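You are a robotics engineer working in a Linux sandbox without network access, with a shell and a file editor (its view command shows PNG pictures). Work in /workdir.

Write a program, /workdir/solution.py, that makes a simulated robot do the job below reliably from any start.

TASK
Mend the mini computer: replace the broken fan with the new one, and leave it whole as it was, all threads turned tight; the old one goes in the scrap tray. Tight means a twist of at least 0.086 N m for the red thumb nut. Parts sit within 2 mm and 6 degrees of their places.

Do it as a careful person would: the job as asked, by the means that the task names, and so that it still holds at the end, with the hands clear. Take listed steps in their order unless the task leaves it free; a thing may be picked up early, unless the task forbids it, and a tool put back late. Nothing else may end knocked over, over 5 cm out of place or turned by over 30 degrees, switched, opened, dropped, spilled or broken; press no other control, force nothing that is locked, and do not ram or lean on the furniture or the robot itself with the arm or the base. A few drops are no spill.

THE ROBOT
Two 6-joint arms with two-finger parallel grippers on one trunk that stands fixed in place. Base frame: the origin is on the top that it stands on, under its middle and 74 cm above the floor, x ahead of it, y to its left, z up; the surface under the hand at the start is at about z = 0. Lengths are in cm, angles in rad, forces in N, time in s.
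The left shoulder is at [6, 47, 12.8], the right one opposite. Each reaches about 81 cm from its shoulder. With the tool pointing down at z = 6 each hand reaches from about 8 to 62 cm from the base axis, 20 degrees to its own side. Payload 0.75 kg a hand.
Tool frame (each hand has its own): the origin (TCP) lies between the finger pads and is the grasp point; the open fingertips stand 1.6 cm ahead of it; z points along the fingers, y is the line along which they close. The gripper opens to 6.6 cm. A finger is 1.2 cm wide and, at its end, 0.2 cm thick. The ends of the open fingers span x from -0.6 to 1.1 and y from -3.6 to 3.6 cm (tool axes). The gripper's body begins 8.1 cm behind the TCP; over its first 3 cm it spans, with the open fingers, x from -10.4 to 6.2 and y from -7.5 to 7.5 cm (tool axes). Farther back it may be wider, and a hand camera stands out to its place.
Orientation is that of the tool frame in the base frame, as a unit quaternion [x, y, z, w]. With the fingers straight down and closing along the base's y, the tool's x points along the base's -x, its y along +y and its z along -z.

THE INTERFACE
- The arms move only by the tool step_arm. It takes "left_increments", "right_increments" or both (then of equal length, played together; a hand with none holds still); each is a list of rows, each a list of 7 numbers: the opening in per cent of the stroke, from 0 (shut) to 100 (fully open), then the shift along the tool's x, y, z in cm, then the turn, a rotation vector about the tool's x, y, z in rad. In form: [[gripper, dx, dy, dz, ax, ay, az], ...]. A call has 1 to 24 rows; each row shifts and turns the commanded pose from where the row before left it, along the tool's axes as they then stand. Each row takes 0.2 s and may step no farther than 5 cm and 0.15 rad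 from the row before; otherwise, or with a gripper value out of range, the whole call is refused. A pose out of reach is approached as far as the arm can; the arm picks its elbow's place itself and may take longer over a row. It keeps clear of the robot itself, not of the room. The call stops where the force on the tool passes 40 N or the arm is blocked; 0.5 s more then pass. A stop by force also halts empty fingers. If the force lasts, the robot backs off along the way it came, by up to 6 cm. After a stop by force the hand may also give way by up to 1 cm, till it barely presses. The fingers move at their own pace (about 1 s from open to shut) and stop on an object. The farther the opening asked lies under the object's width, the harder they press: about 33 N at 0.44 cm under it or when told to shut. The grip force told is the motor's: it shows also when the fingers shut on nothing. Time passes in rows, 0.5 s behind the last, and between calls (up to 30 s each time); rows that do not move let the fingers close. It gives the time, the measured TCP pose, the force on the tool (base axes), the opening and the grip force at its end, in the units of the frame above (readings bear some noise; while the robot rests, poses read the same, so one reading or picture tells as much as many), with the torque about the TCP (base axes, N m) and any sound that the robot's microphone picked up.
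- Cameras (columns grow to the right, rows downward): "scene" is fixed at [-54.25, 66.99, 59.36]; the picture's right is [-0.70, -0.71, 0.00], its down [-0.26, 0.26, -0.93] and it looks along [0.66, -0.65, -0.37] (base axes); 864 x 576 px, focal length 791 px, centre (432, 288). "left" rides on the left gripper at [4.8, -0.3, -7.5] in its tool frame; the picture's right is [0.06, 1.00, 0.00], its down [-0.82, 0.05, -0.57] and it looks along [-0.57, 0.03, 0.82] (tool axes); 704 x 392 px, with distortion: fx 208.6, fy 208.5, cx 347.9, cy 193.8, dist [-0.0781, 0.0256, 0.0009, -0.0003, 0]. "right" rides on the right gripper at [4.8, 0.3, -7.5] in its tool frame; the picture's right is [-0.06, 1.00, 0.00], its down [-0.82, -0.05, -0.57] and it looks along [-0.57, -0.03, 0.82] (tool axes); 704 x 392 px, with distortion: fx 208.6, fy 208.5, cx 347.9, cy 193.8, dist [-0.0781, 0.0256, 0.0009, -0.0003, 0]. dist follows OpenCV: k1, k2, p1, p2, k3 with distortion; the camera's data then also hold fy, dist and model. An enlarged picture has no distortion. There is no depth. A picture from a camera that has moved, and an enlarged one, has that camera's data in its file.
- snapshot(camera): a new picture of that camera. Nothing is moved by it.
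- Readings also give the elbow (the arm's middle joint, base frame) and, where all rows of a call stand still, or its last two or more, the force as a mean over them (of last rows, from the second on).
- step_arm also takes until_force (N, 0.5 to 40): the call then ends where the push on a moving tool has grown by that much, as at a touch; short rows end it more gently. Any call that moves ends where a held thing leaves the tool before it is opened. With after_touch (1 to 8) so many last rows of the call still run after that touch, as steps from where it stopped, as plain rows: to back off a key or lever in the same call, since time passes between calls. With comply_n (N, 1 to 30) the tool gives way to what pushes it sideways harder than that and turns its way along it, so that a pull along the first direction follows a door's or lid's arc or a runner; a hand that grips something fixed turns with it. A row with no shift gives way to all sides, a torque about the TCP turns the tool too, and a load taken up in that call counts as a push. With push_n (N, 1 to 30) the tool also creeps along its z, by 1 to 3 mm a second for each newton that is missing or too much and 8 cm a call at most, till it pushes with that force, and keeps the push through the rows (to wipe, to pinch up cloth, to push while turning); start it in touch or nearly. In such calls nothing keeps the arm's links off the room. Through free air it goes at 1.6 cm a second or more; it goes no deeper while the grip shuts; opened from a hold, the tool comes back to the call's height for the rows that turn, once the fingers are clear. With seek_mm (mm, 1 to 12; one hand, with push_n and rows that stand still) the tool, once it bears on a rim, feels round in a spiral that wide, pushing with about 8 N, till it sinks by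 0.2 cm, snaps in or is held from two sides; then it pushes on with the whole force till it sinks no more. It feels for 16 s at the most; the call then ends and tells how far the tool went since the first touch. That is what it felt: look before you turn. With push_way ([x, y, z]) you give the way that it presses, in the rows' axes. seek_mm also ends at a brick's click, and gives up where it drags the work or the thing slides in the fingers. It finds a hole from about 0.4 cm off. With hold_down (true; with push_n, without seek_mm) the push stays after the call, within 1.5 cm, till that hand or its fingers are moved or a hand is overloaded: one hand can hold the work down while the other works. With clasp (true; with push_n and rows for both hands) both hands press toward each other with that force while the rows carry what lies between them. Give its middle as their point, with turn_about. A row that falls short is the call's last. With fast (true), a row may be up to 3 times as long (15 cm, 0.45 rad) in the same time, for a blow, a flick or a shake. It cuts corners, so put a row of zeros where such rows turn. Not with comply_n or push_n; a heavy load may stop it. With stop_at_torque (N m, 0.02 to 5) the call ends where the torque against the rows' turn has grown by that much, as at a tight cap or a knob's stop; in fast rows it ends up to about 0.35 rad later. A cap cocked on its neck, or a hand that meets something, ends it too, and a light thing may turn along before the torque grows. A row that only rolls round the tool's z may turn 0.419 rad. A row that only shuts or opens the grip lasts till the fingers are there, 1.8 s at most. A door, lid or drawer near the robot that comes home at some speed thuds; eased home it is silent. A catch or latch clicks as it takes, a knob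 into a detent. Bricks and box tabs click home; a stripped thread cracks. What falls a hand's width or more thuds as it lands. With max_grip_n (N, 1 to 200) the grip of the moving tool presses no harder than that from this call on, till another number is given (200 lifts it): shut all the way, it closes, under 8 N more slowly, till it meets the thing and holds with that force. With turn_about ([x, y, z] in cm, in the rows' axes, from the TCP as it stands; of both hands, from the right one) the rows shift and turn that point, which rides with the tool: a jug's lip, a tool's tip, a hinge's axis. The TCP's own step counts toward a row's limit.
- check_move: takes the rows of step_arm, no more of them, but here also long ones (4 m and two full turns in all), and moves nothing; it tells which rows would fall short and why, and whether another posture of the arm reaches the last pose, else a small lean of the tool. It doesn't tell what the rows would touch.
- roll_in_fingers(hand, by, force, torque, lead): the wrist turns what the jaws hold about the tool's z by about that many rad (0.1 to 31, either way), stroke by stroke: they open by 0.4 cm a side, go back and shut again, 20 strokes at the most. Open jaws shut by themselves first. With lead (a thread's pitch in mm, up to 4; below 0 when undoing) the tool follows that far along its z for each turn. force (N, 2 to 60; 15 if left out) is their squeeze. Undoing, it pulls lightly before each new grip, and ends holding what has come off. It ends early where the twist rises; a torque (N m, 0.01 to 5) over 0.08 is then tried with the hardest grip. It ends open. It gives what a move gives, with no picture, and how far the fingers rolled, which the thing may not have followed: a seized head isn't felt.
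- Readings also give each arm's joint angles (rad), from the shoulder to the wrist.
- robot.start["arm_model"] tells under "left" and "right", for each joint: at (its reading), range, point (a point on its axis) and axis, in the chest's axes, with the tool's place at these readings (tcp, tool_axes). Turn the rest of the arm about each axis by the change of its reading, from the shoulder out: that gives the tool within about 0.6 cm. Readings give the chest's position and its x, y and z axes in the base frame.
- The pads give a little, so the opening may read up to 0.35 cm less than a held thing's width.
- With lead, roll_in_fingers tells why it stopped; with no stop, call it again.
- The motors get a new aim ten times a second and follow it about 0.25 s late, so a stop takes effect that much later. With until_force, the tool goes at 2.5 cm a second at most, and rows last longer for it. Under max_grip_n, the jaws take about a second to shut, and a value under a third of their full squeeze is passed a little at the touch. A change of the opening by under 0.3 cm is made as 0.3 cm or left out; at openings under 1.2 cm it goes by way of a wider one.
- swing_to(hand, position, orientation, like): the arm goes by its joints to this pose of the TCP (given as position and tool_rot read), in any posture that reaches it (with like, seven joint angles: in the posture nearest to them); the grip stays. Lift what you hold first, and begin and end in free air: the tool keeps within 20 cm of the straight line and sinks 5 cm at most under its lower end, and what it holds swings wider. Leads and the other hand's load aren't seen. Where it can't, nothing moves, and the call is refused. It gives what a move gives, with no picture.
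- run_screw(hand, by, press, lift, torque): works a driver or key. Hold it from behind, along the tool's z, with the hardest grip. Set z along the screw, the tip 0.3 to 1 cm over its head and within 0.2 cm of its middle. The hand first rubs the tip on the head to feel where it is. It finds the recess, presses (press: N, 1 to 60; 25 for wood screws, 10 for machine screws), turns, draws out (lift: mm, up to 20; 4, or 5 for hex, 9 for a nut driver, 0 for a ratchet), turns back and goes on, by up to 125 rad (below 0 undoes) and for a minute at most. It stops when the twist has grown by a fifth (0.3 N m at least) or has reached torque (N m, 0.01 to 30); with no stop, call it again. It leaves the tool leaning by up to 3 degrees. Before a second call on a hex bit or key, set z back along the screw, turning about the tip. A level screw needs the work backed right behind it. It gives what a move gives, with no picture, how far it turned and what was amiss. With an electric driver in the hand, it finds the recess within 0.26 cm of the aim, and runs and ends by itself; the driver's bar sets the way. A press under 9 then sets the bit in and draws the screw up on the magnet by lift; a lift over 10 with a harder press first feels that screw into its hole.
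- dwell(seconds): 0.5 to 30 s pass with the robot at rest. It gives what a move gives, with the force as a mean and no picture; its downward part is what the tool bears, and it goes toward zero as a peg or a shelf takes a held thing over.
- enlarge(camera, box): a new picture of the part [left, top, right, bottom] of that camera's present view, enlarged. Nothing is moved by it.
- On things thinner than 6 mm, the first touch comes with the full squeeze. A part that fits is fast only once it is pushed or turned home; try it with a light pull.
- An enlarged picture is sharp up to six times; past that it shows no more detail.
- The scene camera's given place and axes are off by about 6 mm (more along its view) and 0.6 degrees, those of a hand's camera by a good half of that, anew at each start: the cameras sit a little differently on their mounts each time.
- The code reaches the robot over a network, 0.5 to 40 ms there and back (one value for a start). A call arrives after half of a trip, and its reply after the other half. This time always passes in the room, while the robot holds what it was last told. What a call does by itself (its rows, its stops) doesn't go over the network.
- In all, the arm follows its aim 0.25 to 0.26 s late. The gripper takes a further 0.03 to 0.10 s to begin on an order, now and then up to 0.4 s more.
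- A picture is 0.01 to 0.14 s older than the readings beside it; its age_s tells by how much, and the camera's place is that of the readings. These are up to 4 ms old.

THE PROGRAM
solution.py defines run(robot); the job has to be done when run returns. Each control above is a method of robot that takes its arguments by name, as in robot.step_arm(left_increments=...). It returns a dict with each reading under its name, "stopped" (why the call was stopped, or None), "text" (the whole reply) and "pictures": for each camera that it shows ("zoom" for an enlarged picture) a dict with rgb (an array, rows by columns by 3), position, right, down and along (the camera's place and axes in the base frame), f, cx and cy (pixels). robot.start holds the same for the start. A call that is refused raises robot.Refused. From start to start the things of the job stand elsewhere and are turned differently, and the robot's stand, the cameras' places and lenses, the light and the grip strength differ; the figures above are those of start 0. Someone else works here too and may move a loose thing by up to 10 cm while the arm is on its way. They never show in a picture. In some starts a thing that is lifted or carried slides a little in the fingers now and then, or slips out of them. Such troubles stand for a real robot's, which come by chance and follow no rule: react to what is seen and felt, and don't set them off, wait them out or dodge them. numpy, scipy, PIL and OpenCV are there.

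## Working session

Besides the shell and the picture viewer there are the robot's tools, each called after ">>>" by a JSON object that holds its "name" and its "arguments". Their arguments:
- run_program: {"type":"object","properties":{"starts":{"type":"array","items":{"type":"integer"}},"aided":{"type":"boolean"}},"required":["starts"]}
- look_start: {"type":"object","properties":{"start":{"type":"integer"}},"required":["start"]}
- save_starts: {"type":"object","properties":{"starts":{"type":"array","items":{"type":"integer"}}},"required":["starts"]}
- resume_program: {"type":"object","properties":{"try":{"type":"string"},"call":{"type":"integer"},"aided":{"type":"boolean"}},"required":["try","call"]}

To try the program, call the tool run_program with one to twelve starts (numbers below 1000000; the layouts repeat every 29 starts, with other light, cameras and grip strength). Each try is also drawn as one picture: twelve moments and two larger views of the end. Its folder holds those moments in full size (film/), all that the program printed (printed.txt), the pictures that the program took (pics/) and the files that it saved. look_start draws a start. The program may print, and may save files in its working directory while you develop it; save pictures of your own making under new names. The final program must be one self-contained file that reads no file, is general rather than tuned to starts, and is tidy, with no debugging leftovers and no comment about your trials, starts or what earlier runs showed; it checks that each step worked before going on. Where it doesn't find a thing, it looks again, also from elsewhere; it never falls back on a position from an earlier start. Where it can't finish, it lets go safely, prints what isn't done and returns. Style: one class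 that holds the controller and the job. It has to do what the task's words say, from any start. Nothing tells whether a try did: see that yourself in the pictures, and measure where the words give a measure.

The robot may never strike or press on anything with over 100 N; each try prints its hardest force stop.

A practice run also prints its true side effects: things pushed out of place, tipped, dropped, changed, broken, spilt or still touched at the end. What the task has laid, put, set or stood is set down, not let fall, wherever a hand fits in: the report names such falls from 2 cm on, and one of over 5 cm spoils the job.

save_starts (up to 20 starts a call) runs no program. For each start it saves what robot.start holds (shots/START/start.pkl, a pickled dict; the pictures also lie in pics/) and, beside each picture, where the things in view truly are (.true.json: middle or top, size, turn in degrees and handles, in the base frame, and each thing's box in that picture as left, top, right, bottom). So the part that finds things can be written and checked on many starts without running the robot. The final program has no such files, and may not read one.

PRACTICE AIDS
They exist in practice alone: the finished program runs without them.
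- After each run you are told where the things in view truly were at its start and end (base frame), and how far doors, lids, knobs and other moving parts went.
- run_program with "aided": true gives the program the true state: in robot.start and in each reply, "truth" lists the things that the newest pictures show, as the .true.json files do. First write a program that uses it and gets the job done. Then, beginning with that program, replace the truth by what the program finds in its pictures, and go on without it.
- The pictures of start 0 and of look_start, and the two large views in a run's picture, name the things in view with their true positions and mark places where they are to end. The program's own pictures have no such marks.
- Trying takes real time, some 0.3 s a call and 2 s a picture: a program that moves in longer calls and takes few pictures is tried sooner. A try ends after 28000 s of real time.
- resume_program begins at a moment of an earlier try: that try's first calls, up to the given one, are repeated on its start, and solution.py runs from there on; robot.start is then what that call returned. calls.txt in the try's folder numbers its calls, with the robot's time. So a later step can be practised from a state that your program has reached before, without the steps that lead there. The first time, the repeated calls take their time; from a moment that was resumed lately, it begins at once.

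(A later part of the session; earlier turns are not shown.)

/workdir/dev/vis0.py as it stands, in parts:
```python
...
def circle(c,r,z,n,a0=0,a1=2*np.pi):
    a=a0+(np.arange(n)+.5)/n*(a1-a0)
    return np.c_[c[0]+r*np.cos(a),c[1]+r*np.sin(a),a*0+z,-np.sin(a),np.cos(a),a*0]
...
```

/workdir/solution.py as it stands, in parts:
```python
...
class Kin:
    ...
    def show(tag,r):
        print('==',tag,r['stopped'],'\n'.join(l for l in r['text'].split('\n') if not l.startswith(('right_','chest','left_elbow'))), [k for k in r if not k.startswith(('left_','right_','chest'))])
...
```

```bash
cd /workdir
cat > dev/geo.py <<'E'
"""Replace the fan of the mini computer.

Lengths are in cm, angles in rad.  A pose is a 4 x 4 matrix.  A thing's own frame has its origin
in the middle of its underside.
"""
from types import SimpleNamespace

import cv2
import numpy as np
from scipy.optimize import least_squares
from scipy.spatial.transform import Rotation


# ---------------------------------------------------------------- poses

def pose(shift=(0, 0, 0), turn=(0, 0, 0)):
    """Pose from a position and a rotation vector."""
    T = np.eye(4)
    T[:3, :3] = Rotation.from_rotvec(turn).as_matrix()
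    T[:3, 3] = shift
    return T


def level(x, y, z, yaw=0.0):
    return pose((x, y, z), (0, 0, yaw))


def inv(T):
    out = np.eye(4)
    out[:3, :3] = T[:3, :3].T
    out[:3, 3] = -T[:3, :3].T @ T[:3, 3]
    return out


def apply(T, points):
    return np.asarray(points, float) @ T[:3, :3].T + T[:3, 3]


def turn_of(T):
    return Rotation.from_matrix(T[:3, :3]).as_rotvec()


def yaw_of(T):
    return np.arctan2(T[1, 0], T[0, 0])


def tilt_of(T):
    return np.arccos(min(1.0, T[2, 2]))


def twist(T):
    """Position and rotation vector of a pose, as six numbers."""
    return np.r_[T[:3, 3], turn_of(T)]


def nudge(T, step):
    return T @ pose(step[:3], step[3:])


def wrap(angle, period=2 * np.pi):
    return (angle + period / 2) % period - period / 2


DOWN = pose(turn=(0, np.pi, 0))       # fingers down, camera looking along +x


# ---------------------------------------------------------------- kinematics

JOINTS = [0, 1, 3, 4, 5, 6]           # the readings that belong to real joints


def forward(arm, q):
    """Tool pose and Jacobian at the joint angles q."""
    R, t, axes, points = np.eye(3), np.zeros(3), [], []
    turns = Rotation.from_rotvec(arm.axes * (q - arm.zero)[:, None]).as_matrix()
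    for axis, point, turn in zip(arm.axes, arm.points, turns):
        axes.append(R @ axis)
        points.append(R @ point + t)
        t = t + R @ (point - turn @ point)
        R = R @ turn
    T = np.eye(4)
    T[:3, :3], T[:3, 3] = R, t
    T = T @ arm.tool
    return T, np.vstack([np.cross(axes, T[:3, 3] - np.array(points)).T, np.transpose(axes)])


def inverse(arm, goal, q):
    """Joint angles near q that give the tool pose, or None."""
    q = np.array(q, float)
    for _ in range(60):
        T, jacobian = forward(arm, q)
        miss = np.r_[goal[:3, 3] - T[:3, 3], turn_of(goal @ inv(T))]
        if np.abs(miss).max() < 1e-6:
            return q
        step = np.linalg.lstsq(jacobian, miss, rcond=None)[0]
        q += step * min(1.0, 0.3 / np.abs(step).max())
    return None


# ---------------------------------------------------------------- outlines
# An outline is an array of edge points: position, tangent and the normal of the face that must
# be turned to the camera for the point to show.

UP = (0, 0, 1)


def line(a, b, n, face=UP):
    a, b = np.array(a, float), np.array(b, float)
    along = (np.arange(n) + 0.5) / n
    return np.c_[a + np.outer(along, b - a), np.tile(np.r_[(b - a) / np.linalg.norm(b - a), face], (n, 1))]


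def ring(x, y, z, radius, n, side=0):
    """A level circle; side is 1 for the foot of an outer wall and -1 for that of an inner wall."""
    a = (np.arange(n) + 0.5) / n * 2 * np.pi
    c, s, o = np.cos(a), np.sin(a), np.zeros(n)
    return np.c_[x + radius * c, y + radius * s, o + z, -s, c, o, side * c, side * s, o + (side == 0)]


def moved(T, outline):
    R = T[:3, :3].T
    return np.c_[apply(T, outline[:, :3]), outline[:, 3:6] @ R, outline[:, 6:] @ R]


def fourfold(*outlines):
    return np.vstack([moved(level(0, 0, 0, k * np.pi / 2), o) for k in range(4) for o in outlines])


def block(half_x, half_y, low, high):
    return np.array([(x, y, z) for x in (-half_x, half_x) for y in (-half_y, half_y) for z in (low, high)])


def drum(x, y, radius, low, high):
    return np.vstack([ring(x, y, z, radius, 16)[:, :3] for z in (low, high)])


TIP = 1.6                             # fingertips ahead of the TCP
TIP_NEAR, TIP_FAR, TIP_THICK = 0.871, -0.132, 0.155


def finger_outline(width):
    parts = []
    for s in (1, -1):
        near, far = np.array([TIP_NEAR, s * width / 2, TIP]), np.array([TIP_FAR, s * width / 2, TIP])
        back = near + (0, s * TIP_THICK, 0)
        up_back, up_far = np.array([0.182, s * 0.509, -1]), np.array([-0.349, s * 0.098, -1])
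        face = (1, 0, -1)
        parts += [line(0.9 * near + 0.1 * far, 0.1 * near + 0.9 * far, 20, face),
                  line(back + 0.08 * up_back, back + 0.9 * up_back, 20, face),
                  line(far + 0.1 * up_far, far + 2.0 * up_far, 20, face)]
    return np.vstack(parts)


def finger_solids(width):
    """Corner points of convex solids that cover what the fingers hide from the hand camera."""
    solids = []
    for s in (1, -1):
        y = width / 2
        tip = [(TIP_NEAR, y, TIP), (TIP_FAR, y, TIP), (TIP_NEAR, y + TIP_THICK, TIP),
               (1.8, y + 2.7, -3.4), (-2.6, y + 0.6, -5.4), (1.9, y + 0.5, -4.0)]
        root = [(2.85, y + 0.5, -4.2), (2.85, y + 3.6, -4.2), (-2.6, y + 0.6, -5.4),
                (2.0, y + 6.0, -6.0), (2.0, y + 0.5, -7.0)]
        solids += [np.array(tip) * (1, s, 1), np.array(root) * (1, s, 1)]
    return solids


# ---------------------------------------------------------------- pictures

def project(pic, points):
    """Pixels of points that are given in the camera's frame."""
    u = points[..., :2] / np.maximum(points[..., 2:], 0.05)
    if pic.get('dist') is not None:
        k1, k2, p1, p2, k3 = pic['dist']
        x, y = u[..., 0], u[..., 1]
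        r2 = np.minimum(x * x + y * y, 6.0)
        s = 1 + r2 * (k1 + r2 * (k2 + r2 * k3))
        u = np.stack([x * s + 2 * p1 * x * y + p2 * (r2 + 2 * x * x),
                      y * s + 2 * p2 * x * y + p1 * (r2 + 2 * y * y)], -1)
    return u * (pic['f'], pic.get('fy', pic['f'])) + (pic['cx'] - 0.5, pic['cy'] - 0.5)


def view_of(pic, camera, solids=()):
    """A picture made ready for edge finding; solids (camera frame) hide what lies behind them."""
    rgb = np.asarray(pic['rgb'])
    view = SimpleNamespace(pic=pic, camera=camera, rgb=rgb, free=np.ones(rgb.shape[:2], np.uint8))
    view.smooth = cv2.GaussianBlur(np.sqrt(rgb.astype(np.float32) * 255 + 255), (0, 0), 0.8)
    view.free[:3] = view.free[-3:] = view.free[:, :3] = view.free[:, -3:] = 0
    return hiding(view, solids)


def hiding(view, solids):
    """The same view with more solids (camera frame) masked out."""
    free = view.free.copy()
    for solid in solids:
        hull = cv2.convexHull(np.clip(project(view.pic, solid), -20000, 20000).round().astype(np.int32))
        cv2.fillConvexPoly(free, hull, 0)
        cv2.polylines(free, [hull], True, 0, 7)
    return SimpleNamespace(**{**vars(view), 'free': free})


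def showing(view, outline, T):
    """The points of an outline that the view shows, with the thing at T in the camera's frame."""
    seen = moved(T, outline)
    u = project(view.pic, seen[:, :3]).round().astype(int)
    h, w = view.free.shape
    ok = (seen[:, 2] > 1) & (u >= 0).all(1) & (u[:, 0] < w) & (u[:, 1] < h)
    ok &= (seen[:, :3] * seen[:, 6:]).sum(1) < -0.06 * np.linalg.norm(seen[:, :3], axis=1)
    ok[ok] = view.free[u[ok, 1], u[ok, 0]] > 0
    return outline[ok]


def nearest_edges(view, outline, T, reach):
    """Search across each outline point for a picture edge: its pixel, the normal, and if found."""
    u = project(view.pic, apply(T, outline[:, :3]))
    along = project(view.pic, apply(T, outline[:, :3] + 0.01 * outline[:, 3:6])) - u
    along /= np.linalg.norm(along, axis=1, keepdims=True) + 1e-12
    normal = np.c_[along[:, 1], -along[:, 0]]
    steps = np.arange(-reach - 1, reach + 1.01, 0.5)
    grid = (u[:, None, None] + steps[None, :, None, None] * normal[:, None, None]
            + np.array([-1.5, 0, 1.5])[None, None, :, None] * along[:, None, None])
    grid = grid.astype(np.float32).reshape(len(u), -1, 2)
    strip = cv2.remap(view.smooth, grid[..., 0], grid[..., 1], cv2.INTER_LINEAR, borderMode=cv2.BORDER_REPLICATE)
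    strip = strip.reshape(len(u), len(steps), 3, 3).mean(2)
    slope = np.linalg.norm(strip[:, 2:] - strip[:, :-2], axis=2)
    steps, inner = steps[1:-1], slope[:, 1:-1]
    peaks = (inner >= slope[:, 2:]) & (inner > slope[:, :-2]) & (inner > 2.0)
    merit = peaks * np.sqrt(inner) * np.exp(-0.5 * (steps[1:-1] / (0.7 * reach)) ** 2)
    k, i = merit.argmax(1) + 1, np.arange(len(u))
    a, b, c = slope[i, k - 1], slope[i, k], slope[i, k + 1]
    offset = steps[k] + 0.25 * np.clip((a - c) / np.minimum(a - 2 * b + c, -1e-9), -1, 1)
    return u + offset[:, None] * normal, normal, merit.max(1) > 0


def fit(view, outline, start, spread, reaches=(6, 4, 3, 2, 2)):
    """Fit a thing's pose (camera frame) to the picture's edges.

    spread tells how far the pose may lie from start, along and about the thing's own axes.
    Gives the pose and the share of the visible outline that lies on edges.
    """
    T, prior = start, np.diag(1 / np.square(spread))
    for reach in reaches:
        seen = showing(view, outline, T)
        if len(seen) < 12:
            return T, 0.0
        points = seen[:, :3]
        edge, normal, found = nearest_edges(view, seen, T, reach)
        for _ in range(3):
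            u = project(view.pic, apply(T, points))
            miss = ((edge - u) * normal).sum(1)
            slopes = np.stack([((project(view.pic, apply(nudge(T, d), points)) - u) * normal).sum(1)
                               for d in np.eye(6) * 1e-4], 1) * 1e4
            weight = found / (1 + (miss / (0.25 * reach)) ** 2) / (0.5 * reach) ** 2
            T = nudge(T, np.linalg.solve(slopes.T @ (slopes * weight[:, None]) + prior,
                                         slopes.T @ (weight * miss) - prior @ twist(inv(start) @ T)))
    return T, float(np.mean(found & (np.abs(miss) < 0.8)))


def from_above(view, frame, half, cell):
    """The picture laid out on a square of the xy plane of frame, and which cells it shows."""
    g = np.arange(-half, half + cell / 2, cell)
    x, y = np.meshgrid(g, g)
    points = apply(inv(view.camera) @ frame, np.stack([x, y, 0 * x], -1))
    u = project(view.pic, points).astype(np.float32)
    blur = 0.4 * cell * view.pic['f'] / max(np.median(points[..., 2]), 5.0)
    smooth = cv2.GaussianBlur(view.smooth, (0, 0), blur) if blur > 0.8 else view.smooth
    shown = cv2.remap(view.free, u[..., 0], u[..., 1], cv2.INTER_NEAREST) * (points[..., 2] > 1)
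    return cv2.remap(smooth, u[..., 0], u[..., 1], cv2.INTER_LINEAR, borderMode=cv2.BORDER_REPLICATE), shown


def matches(view, outline, height, frame, reach, yaws, cell=0.06, count=3):
    """Poses on the plane of frame where the outline's edges at that height lie on picture edges."""
    flat = outline[(np.abs(outline[:, 2] - height) < 0.16) & (outline[:, 8] > 0.5)]
    size = int(np.ceil(np.hypot(flat[:, 0], flat[:, 1]).max() / cell)) + 1
    steps = int(np.ceil(reach / cell))
    image, shown = from_above(view, frame @ level(0, 0, height), (size + steps) * cell, cell)
    gx, gy = (cv2.Sobel(image, cv2.CV_32F, *d, scale=1 / 8) for d in ((1, 0), (0, 1)))
    gain = shown / ((gx * gx + gy * gy).sum(2) + 9.0)
    field = np.dstack([(gx * gx - gy * gy).sum(2) * gain, 2 * (gx * gy).sum(2) * gain]).astype(np.float32)
    field = cv2.GaussianBlur(field, (0, 0), 0.7)
    scores = []
    for yaw in yaws:
        turned = moved(level(0, 0, 0, yaw), flat)
        col, row = (turned[:, :2] / cell + size).round().astype(int).T
        tx, ty = turned[:, 3], turned[:, 4]
        stencil = np.zeros((2 * size + 1, 2 * size + 1, 2), np.float32)
        np.add.at(stencil, (row, col), np.c_[ty * ty - tx * tx, -2 * tx * ty] / len(flat))
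        scores.append(cv2.matchTemplate(field, stencil, cv2.TM_CCORR))
    best, which = np.max(scores, 0), np.argmax(scores, 0)
    found = []
    for _ in range(count):
        row, col = np.unravel_index(best.argmax(), best.shape)
        if best[row, col] <= 0:
            break
        found.append((frame @ level((col - steps) * cell, (row - steps) * cell, 0, yaws[which[row, col]]),
                      float(best[row, col])))
        cv2.circle(best, (int(col), int(row)), int(0.6 / cell), 0, -1)
    return found
E
cat > dev/things.py <<'E'


# ---------------------------------------------------------------- the things

HALF = 2.5                            # half the side of the fans, the filter and the guard
STUDS = ((2.0, 2.0), (-2.0, -2.0))
SINK_TOP, STUD_TOP = 5.2, 8.8
NUT_RADIUS, NUT_HEIGHT = 0.8, 1.1


def plate_outline(height, opening):
    return np.vstack([fourfold(line((HALF, -2.1, height), (HALF, 2.1, height), 30), ring(2, 2, height, 0.235, 16)),
                      ring(0, 0, height, opening, 100)])


GUARD = plate_outline(0.5, 2.2)
NUT = np.vstack([ring(0, 0, NUT_HEIGHT, 0.79, 48), ring(0, 0, NUT_HEIGHT, 0.22, 16)])
E
cat > dev/ctl.py <<'E'


MOUNTS = {'left': pose((4.8, -0.29, -7.43), np.radians((-28.07, -26.42, 83.60))),
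          'right': pose((4.8, 0.29, -7.43), np.radians((-26.90, -28.50, 90.23)))}
DITHER = np.array([0.016, 0.026, -0.021, 0.031, 0.023, 0.039])     # beyond each joint's friction


class Mender:
    def __init__(self, robot):
        self.robot = robot
        self.now = robot.start
        self.arms = {}
        for hand in ('left', 'right'):
            model, chest = robot.start['arm_model'][hand], np.array(robot.start['chest position'])
            axes = np.array(model['axis'])[JOINTS]
            arm = self.arms[hand] = SimpleNamespace(
                hand=hand, zero=np.array(model['at'])[JOINTS], points=np.array(model['point'])[JOINTS] + chest,
                axes=axes / np.linalg.norm(axes, axis=1, keepdims=True), limits=np.array(model['range'])[JOINTS],
                tool=pose(model['tcp'] + chest, Rotation.from_matrix(np.transpose(model['tool_axes'])).as_rotvec()),
                offset=np.zeros(6), mount=MOUNTS[hand], grip=100.0, sightings=[])
            arm.aim = self.joints(arm)
        self.left, self.right = self.arms['left'], self.arms['right']

    # ------------------------------------------------------------ readings
    def joints(self, arm):
        """Joint angles as read, taken from the pose reading, which is the finer one."""
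        rough = np.array(self.now[arm.hand + '_joint angles'])[JOINTS]
        read = pose(self.now[arm.hand + '_position'], Rotation.from_quat(self.now[arm.hand + '_tool_rot']).as_rotvec())
        fine = inverse(arm, read, rough)
        return rough if fine is None else fine

    def tool(self, arm):
        return forward(arm, self.joints(arm) + arm.offset)[0]

    def width(self, arm):
        return self.now[arm.hand + '_gripper_width']

    def force(self, arm):
        return np.array(self.now[arm.hand + '_ft_force'])

    # ------------------------------------------------------------ motion
    def play(self, arm, path, **options):
        """Lead the aim through joint angles, one row each.  Tells whether all rows ran."""
        for first in range(0, len(path), 24):
            rows, last = [], forward(arm, arm.aim)[0]
            for q in path[first:first + 24]:
                here = forward(arm, q)[0]
                rows.append([float(v) for v in (arm.grip, *twist(inv(last) @ here))])
                last, arm.aim = here, np.array(q)
            self.now = self.robot.step_arm(**{arm.hand + '_increments': rows}, **options)
            if self.now['stopped'] or 'out of reach' in self.now['text']:
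                print('CUT', self.now['stopped'], [l for l in self.now['text'].split('\n') if 'out of reach' in l])
                arm.aim = self.joints(arm)
                return False
        return True

    def route(self, arm, goal, stride):
        """Joint path from the aim along a straight line to a true tool pose."""
        start = forward(arm, arm.aim + arm.offset)[0]
        shift, turn = goal[:3, 3] - start[:3, 3], turn_of(inv(start) @ goal)
        knots = [arm.aim + arm.offset]
        n = int(max(np.linalg.norm(shift) / 2, np.linalg.norm(turn) / 0.3)) + 1
        for s in np.arange(1, n + 1) / n:
            q = inverse(arm, pose(shift * s) @ start @ pose(turn=turn * s), knots[-1])
            if q is None:
                raise RuntimeError('a place is out of reach')
            knots.append(q)
        knots = np.array(knots) - arm.offset
        unwind = wrap(knots[-1, 5]) - knots[-1, 5]
        knots[:, 5] += np.linspace(0, unwind, n + 1)
        rows = int(max(np.linalg.norm(shift) / stride, np.linalg.norm(turn + (0, 0, unwind)) / 0.13)) + 1
        at = np.arange(1, rows + 1) / rows * n
        return list(np.transpose([np.interp(at, np.arange(n + 1), k) for k in knots.T]))

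    def move(self, arm, goal, stride=2.5, rest=1, **options):
        path = self.route(arm, goal, stride)
        return self.play(arm, path + path[-1:] * rest, **options)

    def shake(self, arm, goal, size=1.0, rows=23):
        """Go to a true pose under a dying dither, which leaves no joint held off by its friction."""
        end = inverse(arm, goal, arm.aim + arm.offset) - arm.offset
        start = arm.aim
        return self.play(arm, [start + (end - start) * min(1, (k + 1) / 6) + DITHER * size * (-1) ** k * (1 - k / (rows - 1))
                               for k in range(rows)] + [end])

    def settle(self, arm, goal, within=0.05, tries=6):
        for n in range(tries):
            self.shake(arm, goal)
            miss = twist(inv(goal) @ self.tool(arm))
            arm.aim = arm.aim + (self.joints(arm) - arm.aim) / (n + 1)
            print('  settle', n, (miss * [10, 10, 10, 57, 57, 57]).round(2))
            if np.linalg.norm(miss * (1, 1, 0.7, 3, 3, 3)) < within:
                break

    def jaws(self, arm, width, **options):
        arm.grip = float(np.clip(width / 6.6 * 100, 0, 100))
        self.play(arm, [arm.aim], **options)

    # ------------------------------------------------------------ seeing
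    def look(self, arm, points=None):
        """A picture of the hand camera, enlarged around the given points if there are any."""
        camera = self.tool(arm) @ arm.mount
        if points is None:
            pic = self.robot.snapshot(camera=arm.hand)['pictures'][arm.hand]
            arm.lens = {k: v for k, v in pic.items() if k != 'rgb'}
            arm.size = np.array(pic['rgb'].shape[1::-1])
        else:
            u = project(arm.lens, apply(inv(camera), points))
            low, high = np.clip(u.min(0), 0, arm.size - 40), np.clip(u.max(0), 40, arm.size)
            half = arm.size * np.clip(((high - low) / arm.size).max(), 0.19, 1.0) / 2
            middle = np.clip((low + high) / 2, half, arm.size - half)
            pic = self.robot.enlarge(camera=arm.hand, box=[int(v) for v in (*(middle - half), *(middle + half))])
            pic = pic['pictures']['zoom']
        view = view_of(pic, camera, [apply(inv(arm.mount), s) for s in finger_solids(self.width(arm))])
        view.joints = self.joints(arm)
        return view

    def find_mount(self, arm):
        """Measure from the open fingers where the camera sits on the hand."""
        outline = finger_outline(self.width(arm))
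        T = inv(MOUNTS[arm.hand])
        for points, reaches in ((None, (12, 10, 8, 6, 4, 3, 2, 2)), (apply(self.tool(arm), block(1.5, 3.9, 0, 2.2)), (6, 4, 3, 2, 2))):
            view = view_of(self.look(arm, points).pic, None)
            T, share = fit(view, outline, T, (0.4, 0.4, 0.4, 0.003, 0.003, 0.006), reaches)
            arm.mount = inv(T)
        print('mount', arm.hand, arm.mount[:3, 3].round(2), np.degrees(turn_of(T @ MOUNTS[arm.hand])).round(2), share)

    def calibrate(self, arm):
        """Fit the joints' offsets to the sightings of things that lay level at known heights."""
        names = sorted({s.name for s in arm.sightings})
        def places(offset):
            return [forward(arm, s.joints + offset)[0] @ s.in_tool for s in arm.sightings]
        def misses(offset):
            seen, out = places(offset), [offset / 0.07]
            for name in names:
                group = [(T, s) for T, s in zip(seen, arm.sightings) if s.name == name]
                xy = np.mean([T[:2, 3] for T, _ in group], 0)
                yaws = wrap(np.array([yaw_of(T) - yaw_of(group[0][0]) for T, _ in group]), np.pi / 2)
                for (T, s), yaw in zip(group, yaws - yaws.mean()):
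                    out += [(T[:2, 3] - xy) / 0.04, [(T[2, 3] - s.height - lift) / 0.05, yaw / 0.004], T[:2, 2] / 0.005]
            q = arm.sightings[0].joints
            return np.concatenate(out + [(forward(arm, q + offset)[0] - forward(arm, q)[0])[:3, 3] / 0.7])
        lift = 0
        result = least_squares(misses, arm.offset, loss='soft_l1')
        arm.offset = result.x
        print('calib', np.degrees(arm.offset).round(2), np.abs(result.fun[6:-3]).reshape(-1, 6).mean(0).round(2))
E
cat > dev/mk.py <<'E'
"""usage: mk.py exp.py [run_dir checkpoint]  -> solution.py with the dev harness"""
import sys,base64,zlib,pickle,os
parts=['geo.py','things.py','ctl.py']+(['job.py'] if os.path.exists('/workdir/dev/job.py') else [])
src=''.join(open('/workdir/dev/'+p).read() for p in parts)
state=None
if len(sys.argv)>2:
    ck=pickle.load(open(f'/workdir/{sys.argv[2]}/ck.pkl','rb'))
    if len(sys.argv)==3: print({k:v[0] for k,v in ck.items()}); sys.exit()
    n,blob=ck[sys.argv[3]]; state=(n,base64.b64encode(zlib.compress(blob)).decode()); print('resume at call',n)
src+=f'\nSTATE={state!r}\n'+open('/workdir/dev/harness.py').read()+open('/workdir/dev/'+sys.argv[1]).read()
open('/workdir/solution.py','w').write(src)
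E
cat > dev/harness.py <<'E'
import pickle,base64,zlib,traceback
np.set_printoptions(precision=3,suppress=True,linewidth=200)
class Counter:
    def __init__(s,robot,n): s.r=robot; s.n=n; s.start=robot.start; s.Refused=robot.Refused; s.truth=robot.start.get('truth')
    def __getattr__(s,name):
        f=getattr(s.r,name)
        def g(**k):
            s.n+=1; r=f(**k)
            if 'truth' in r: s.truth=r['truth']
            return r
        return g
CK={}; VIEWS=[]
def ck(m,name):
    d={k:v for k,v in vars(m).items() if k!='robot' and not callable(v)}
    d['now']={k:v for k,v in d['now'].items() if k!='pictures'}
    CK[name]=(m.robot.n,pickle.dumps(d)); print('CK',name,m.robot.n,'t',m.now['t'])
def keep(view,tag,**k):
    VIEWS.append(dict(tag=tag,pic={a:b for a,b in view.pic.items() if a!='rgb'},png=cv2.imencode('.png',view.rgb)[1],camera=view.camera,free=cv2.imencode('.png',view.free)[1],**k))
def overlay(view,items,name):
    im=cv2.resize(view.rgb[...,::-1].copy(),None,fx=2,fy=2,interpolation=cv2.INTER_CUBIC)
    for o,T in items:
        for u in project(view.pic,apply(T,showing(view,o,T)[:,:3])): cv2.circle(im,tuple(np.round((u*2+.5)*16).astype(int)),14,(0,255,0),-1,cv2.LINE_AA,4)
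    cs,_=cv2.findContours(cv2.resize(view.free,None,fx=2,fy=2),cv2.RETR_LIST,cv2.CHAIN_APPROX_SIMPLE); cv2.drawContours(im,cs,-1,(255,0,255),1)
    cv2.imwrite(name+'.jpg',im)
def say(m,tag,hand='left'):
    print(tag,'|',' | '.join(l for l in m.now['text'].split('\n') if not l.startswith(('right_' if hand=='left' else 'left_','chest',hand+'_elbow',hand+' joints'))))
def truth(m,name): return [t for t in m.robot.truth if t['name']==name and 'centre' in t]
def run(robot):
    if STATE:
        m=Mender.__new__(Mender); m.__dict__.update(pickle.loads(zlib.decompress(base64.b64decode(STATE[1])))); m.robot=Counter(robot,STATE[0])
    else: m=Mender(Counter(robot,0))
    try: exp(m)
    except Exception: traceback.print_exc()
    pickle.dump(CK,open('ck.pkl','wb')); pickle.dump(VIEWS,open('views.pkl','wb'))
E
cat > dev/x1.py <<'E'
STACK=np.vstack([moved(level(0,0,7.3),GUARD)]+[moved(level(x,y,7.8),NUT) for x,y in STUDS])
def see_stack(m,arm,guess,reach,yaws,tag):
    view=m.look(arm,apply(guess,block(3+reach,3+reach,6,9)))
    W=matches(view,STACK,7.8,guess,reach,yaws)[0]
    T=inv(view.camera)@W[0]
    G=moved(level(0,0,7.3),GUARD)
    hid=lambda T:hiding(view,[apply(T,drum(x,y,.8,7.8,8.9)) for x,y in STUDS])
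    C=level(0,0,7.8)
    T,s=fit(hid(T),moved(inv(C),G),T@C,(.5,.5,.7,.06,.06,.1),(8,6,4,3)); T=T@inv(C)
    T,s=fit(hid(T),moved(inv(C),G),T@C,(.5,.5,.7,.06,.06,.1),(3,2,2)); T=T@inv(C)
    overlay(hid(T),[(G,T)],tag); keep(view,tag,T=T)
    arm.sightings.append(SimpleNamespace(name='pc',joints=view.joints,in_tool=arm.mount@T@C,height=7.8))
    m.calibrate(arm)
    P=m.tool(arm)@arm.mount@T
    print(tag,round(W[1],2),round(s,2),(P@C)[:3,3],np.degrees([yaw_of(P),tilt_of(P)]))
    return P
def exp(m):
    L,R=m.left,m.right
    t=truth(m,'mini computer')[0]; P=level(*t['centre'][:2],0,np.radians(t['yaw']))
    m.move(R,level(28,-40,28)@DOWN)
    m.move(L,level(*P[:2,3],22)@DOWN,rest=3)
    m.find_mount(L)
    P=see_stack(m,L,P,3.5,np.radians(np.arange(-9,10,3)),'v0')
    for i,(x,y,z,a) in enumerate([(0,0,15,0),(2,4,16,-.8),(2,-4,16,.8),(0,0,12,0)]):
        m.move(L,level(P[0,3]+x,P[1,3]+y,z,a)@DOWN,rest=3)
        P=see_stack(m,L,P,1.5,np.radians(np.arange(-6,7,3)),f'v{i+1}')
    ck(m,'cal')
    # nut whose outward direction is closest to +x
    x,y=max(STUDS,key=lambda s:(P[:2,:2]@s)[0]); a=np.arctan2(y,x)
    G=lambda z:P@level(x,y,z,a)@DOWN
    m.jaws(L,2.8)
    m.move(L,G(11.5)); m.settle(L,G(11.5))
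    P=see_stack(m,L,P,.5,[0.],'n0')
    m.settle(L,G(9.7))
    P=see_stack(m,L,P,.5,[0.],'n1'); print(twist(inv(G(9.7))@m.tool(L)))
    m.P,m.stud=P,(x,y,a)
    ck(m,'atnut')
    m.jaws(L,0,max_grip_n=15); say(m,'shut'); print(twist(inv(G(9.7))@m.tool(L)))
    P=see_stack(m,L,P,.5,[0.],'n2')
    m.now=m.robot.roll_in_fingers(hand='left',by=-6.28,lead=-0.7,force=20); say(m,'roll'); L.aim=m.joints(L)
    print(twist(inv(G(9.7))@m.tool(L)))
    keep(m.look(L,apply(P,block(3,3,6,9))),'after'); print(truth(m,'red thumb nut'))
E
python3 dev/mk.py x1.py
```

```text
(no output)
```

>>> {"name": "run_program", "arguments": {"starts": [13], "aided": true}}

```text
start 13: the program ran to its end; ended at 160 s after 32 calls; force stops 0; side effects: none; picture: runs/009_start13/film.png
truly, at the start (base frame, cm): mini computer middle [22.1, 8.7, 4.4], turned -104.0 degrees; new fan middle [18.7, -8.7, 0.8], turned -28.0 degrees; dust filter middle [22.1, 8.7, 7.0], turned -104.0 degrees; finger guard middle [22.1, 8.7, 7.5], turned -104.0 degrees; red thumb nut middle [20.6, 11.2, 8.3], turned -104.0 degrees; red thumb nut middle [23.5, 6.3, 8.3], turned -104.0 degrees; broken fan middle [22.1, 8.7, 5.9], turned -104.0 degrees; scrap tray top [34.9, -15.4, 0.4], turned 165.0 degrees; scrap tray middle [34.9, -15.4, 1.4], turned 165.0 degrees; leaflet middle [55.8, 5.5, 13.3], turned -89.0 degrees
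truly, at the end (base frame, cm): mini computer middle [22.0, 8.9, 4.4], turned -104.0 degrees; new fan middle [18.7, -8.7, 0.8], turned -28.0 degrees; dust filter middle [22.0, 8.9, 7.0], turned -104.0 degrees; finger guard middle [22.0, 8.9, 7.5], turned -104.0 degrees; red thumb nut middle [20.6, 11.3, 8.3], turned -104.0 degrees; red thumb nut middle [23.4, 6.4, 8.4], turned 103.0 degrees; broken fan middle [22.0, 8.9, 6.0], turned -104.0 degrees; scrap tray top [34.9, -15.4, 0.4], turned 165.0 degrees; scrap tray middle [34.9, -15.4, 1.4], turned 165.0 degrees; leaflet middle [55.8, 5.5, 13.3], turned -89.0 degrees
 11.982  7.679] [-107.38     0.028]
calib [ 0.9  -0.33  0.96 -2.03 -1.44  0.07] [2.33 1.64 0.76 0.62 5.03 4.16]
v2 0.56 0.9 [21.66   9.69   7.743] [-106.219    2.918]
calib [ 1.66  0.23  0.27 -4.   -2.32  2.39] [0.93 0.72 0.85 0.9  6.83 3.69]
v3 0.63 0.81 [22.549  9.134  7.827] [-104.895    1.251]
calib [ 1.8   0.2   0.33 -4.4  -2.53  2.75] [0.62 0.61 0.76 0.9  6.14 3.01]
v4 0.65 0.83 [22.593  9.091  7.814] [-105.094    0.962]
CK cal 13 t 17.1
  settle 0 [ 0.76  0.27  2.73 -0.45  0.76 -0.  ]
  settle 1 [ 0.67 -0.55  1.91 -0.15  0.09  0.03]
  settle 2 [-1.72  1.82 -0.43  0.13 -0.29 -0.09]
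  settle 3 [-2.2   1.87  0.26  0.18 -0.44 -0.08]
  settle 4 [ 0.22 -0.37  0.22 -0.06  0.04  0.01]
calib [ 1.89  0.25  0.27 -4.51 -2.65  2.72] [0.63 0.42 0.63 0.79 5.33 2.98]
n0 0.67 0.76 [22.627  9.027  7.799] [-105.173    0.86 ]
  settle 0 [-1.73 -0.44 -0.83 -0.01 -0.06  0.01]
  settle 1 [1.14 0.72 1.76 0.09 0.16 0.05]
  settle 2 [-0.13 -0.19 -1.46 -0.01 -0.32  0.03]
  settle 3 [ 1.32  0.95  0.91 -0.04  0.09 -0.31]
  settle 4 [ 0.26 -1.    1.34  0.16 -0.01 -0.06]
  settle 5 [ 0.71 -1.19  1.56  0.11  0.13 -0.21]
calib [ 1.97  0.31  0.18 -4.58 -2.77  2.67] [0.69 0.36 0.59 0.73 4.6  3.02]
n1 0.61 0.78 [22.652  8.904  7.811] [-105.384    0.744]
[ 0.109 -0.114  0.178  0.004  0.002 -0.005]
CK atnut 28 t 79.4
shut | t: 81.0 | left_position: [23.59, 7.28, 9.92] | left_tool_rot: [0.496, 0.867, -0.017, -0.045] | left_ft_force: [-0.5, -0.1, 0.5] | left_mean force: [-0.16, 0.44, -0.61] | left_wrist_torque: [0.09, -0.11, 0.01] | left_gripper_width: 1.5 | left_finger_force: 12.3 | left_joint angles: [1.117, 0.353, 0.0, 1.527, 0.082, 1.319, 0.054]
[ 0.168 -0.018  0.175  0.001  0.003 -0.005]
calib [ 2.04  0.32  0.16 -4.6  -2.86  2.57] [0.68 0.31 0.54 0.67 4.16 3.22]
n2 0.61 0.81 [22.618  8.861  7.803] [-105.553    1.18 ]
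roll | t: 159.6 | left_position: [23.74, 7.03, 9.76] | left_tool_rot: [0.824, -0.564, -0.038, 0.03] | left_ft_force: [-0.9, 0.9, -0.3] | left_mean force: [-0.73, 1.24, -0.39] | left_wrist_torque: [0.0, 0.07, 0.0] | left_gripper_width: 6.6 | left_finger_force: 0.1 | left_joint angles: [1.112, 0.351, 0.0, 1.534, 0.093, 1.295, 3.026] | fingers rolled: -3.91 | strokes: 5
[-0.117 -0.013  0.3    0.036  0.018 -2.984]
[{'name': 'red thumb nut', 'centre': [20.6, 11.3, 8.3], 'size': [1.6, 1.6, 1.1], 'yaw': -104.0, 'tilt': 0, 'foot_top_z': [7.8, 8.9]}, {'name': 'red thumb nut', 'centre': [23.4, 6.4, 8.4], 'size': [1.6, 1.6, 1.1], 'yaw': 103.0, 'tilt': 0, 'foot_top_z': [7.8, 8.9]}]
```

```bash
cd /workdir; head -12 runs/009_start13/printed.txt; cat runs/009_start13/calls.txt | tail -22 | tr '\n' ';'; cat > dev/mont.py <<'E'
import sys,cv2,numpy as np
cols=int(sys.argv[1]); w=int(sys.argv[2]); ims=[]
for f in sys.argv[3:]:
    a=cv2.imread(f); a=cv2.resize(a,(w,int(a.shape[0]*w/a.shape[1])),interpolation=cv2.INTER_AREA if w<a.shape[1] else cv2.INTER_CUBIC)
    cv2.putText(a,'/'.join(f.split('/')[1:]).replace('/pics','')[-34:],(3,14),0,.45,(0,255,255),1); ims.append(a)
h=max(i.shape[0] for i in ims); ims=[np.pad(i,((0,h-i.shape[0]),(0,0),(0,0))) for i in ims]
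while len(ims)%cols: ims.append(ims[0]*0)
cv2.imwrite('/workdir/m1.png',np.vstack([np.hstack(ims[i:i+cols]) for i in range(0,len(ims),cols)]))
E
cd /workdir; R=runs/009_start13; python3 dev/mont.py 2 900 $R/v0.jpg $R/v1.jpg $R/v2.jpg $R/v4.jpg $R/n1.jpg $R/n2.jpg
```

```text
mount left [ 5.12 -0.19 -8.  ] [ 0.05 -0.24  0.06] 1.0
calib [ 0.84  0.84 -0.44 -1.86  1.16 -0.03] [0.   0.   0.02 0.   0.01 0.06]
v0 0.64 0.67 [21.21  10.616  7.801] [-106.395    0.017]
calib [ 0.42 -3.35  5.16 -2.13 -1.4  -1.17] [2.45 1.63 1.57 0.34 1.14 1.69]
v1 0.52 0.66 [21.313 11.982  7.679] [-107.38     0.028]
calib [ 0.9  -0.33  0.96 -2.03 -1.44  0.07] [2.33 1.64 0.76 0.62 5.03 4.16]
v2 0.56 0.9 [21.66   9.69   7.743] [-106.219    2.918]
calib [ 1.66  0.23  0.27 -4.   -2.32  2.39] [0.93 0.72 0.85 0.9  6.83 3.69]
v3 0.63 0.81 [22.549  9.134  7.827] [-104.895    1.251]
calib [ 1.8   0.2   0.33 -4.4  -2.53  2.75] [0.62 0.61 0.76 0.9  6.14 3.01]
v4 0.65 0.83 [22.593  9.091  7.814] [-105.094    0.962]
CK cal 13 t 17.1
11 14.5 s enlarge;12 17.1 s step_arm;13 17.1 s enlarge;14 18.3 s step_arm;15 20.8 s step_arm;16 26.1 s step_arm;17 31.5 s step_arm;18 36.8 s step_arm;19 42.1 s step_arm;20 47.4 s step_arm;21 47.4 s enlarge;22 52.8 s step_arm;23 58.1 s step_arm;24 63.5 s step_arm;25 68.8 s step_arm;26 74.1 s step_arm;27 79.4 s step_arm;28 79.4 s enlarge;29 81.0 s step_arm;30 81.0 s enlarge;31 159.6 s roll_in_fingers;32 159.6 s enlarge;
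```

View /workdir/m1.png

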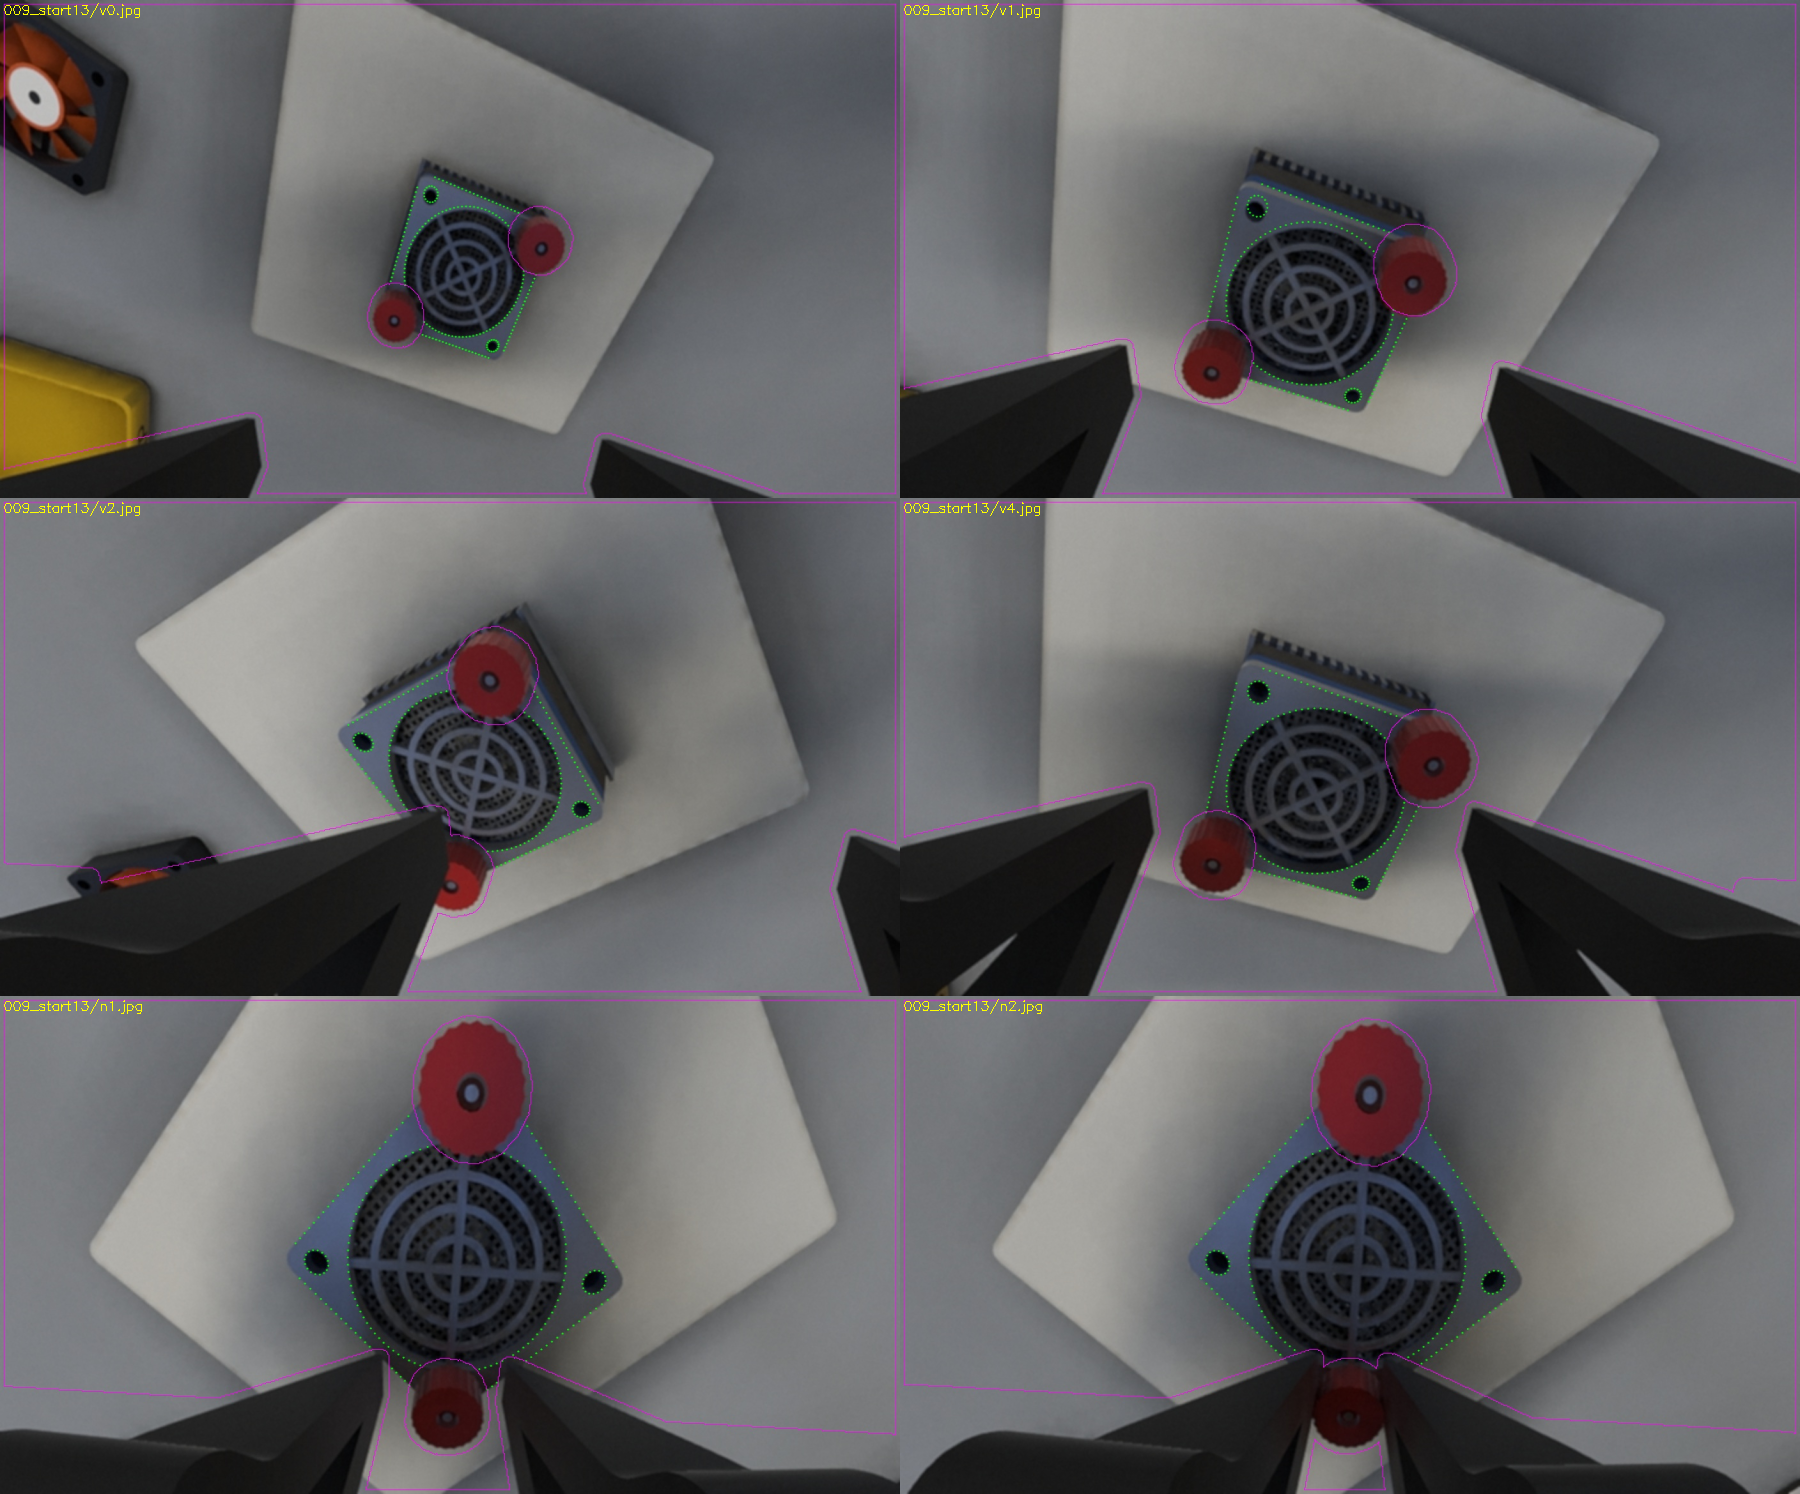

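```bash
cd /workdir
cat > dev/x2.py <<'E'
def exp(m):
    L,R=m.left,m.right
    t=truth(m,'mini computer')[0]
    m.move(R,level(28,-40,28)@DOWN)
    G=level(*t['centre'][:2],14)@DOWN
    m.move(L,level(0,0,8)@G); m.move(L,G,rest=3)
    q0=L.aim.copy(); lag=[]
    for s in (1,-1,1,-1):
        m.play(L,[q0+s*DITHER*1.5]*3+[q0+s*DITHER*1.5*(1-k/5) for k in range(1,6)]+[q0]*2); lag.append((m.joints(L)-q0)*1000)
    lag=np.array(lag); print('centre',lag.mean(0).round(1),'band',((lag[::2]-lag[1::2]).mean(0)/2).round(1))
    rng=np.random.default_rng(0)
    def paths(mode,G1):
        q=inverse(L,G1,q0)
        if mode[0]=='d':
            a,b=float(mode[1:4]),float(mode[5:8])
            return [q+DITHER*(-1)**k*(a+(b-a)*k/22) for k in range(23)]+[q]
        if mode[0]=='s':
            a=float(mode[1:4]); return [q+DITHER*(-1)**(k//2)*a*(1-(k//2)/11) for k in range(23)]+[q]
        if mode[0]=='u':
            n=int(mode[1]); up=inverse(L,level(0,0,2)@G1,q0); side=np.array([.03,0,0,.04,0,.05])
            return [up+side]*3+[up]*3+[up+(q-up)*k/n for k in range(1,n+1)]+[q]*3
        if mode[0]=='j':
            n=int(mode[1]); up=q+np.array([.03,-.04,-.04,.04,.04,.05])
            return [(up+q)/2]+[up]*3+[up+(q-up)*k/n for k in range(1,n+1)]+[q]*3
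    for mode in ('d1.0-0.0','d1.5-0.0','d2.0-0.2','s1.2','u1','u3','u8','j1','j4'):
        E=[];Q=[]
        for i in range(8):
            G1=level(*rng.normal(size=3)*.08)@G
            m.play(L,paths(mode,G1)); E.append(twist(m.tool(L))[:3]-G1[:3,3]); Q.append(m.joints(L)-L.aim)
        print(mode,'mean',(np.mean(E[1:],0)*10).round(1),'sd',(np.std(E[1:],0,ddof=1)*10).round(2),'q',(np.std(Q[1:],0,ddof=1)*1000).round(1))
E
python3 dev/mk.py x2.py
```

```text
(no output)
```

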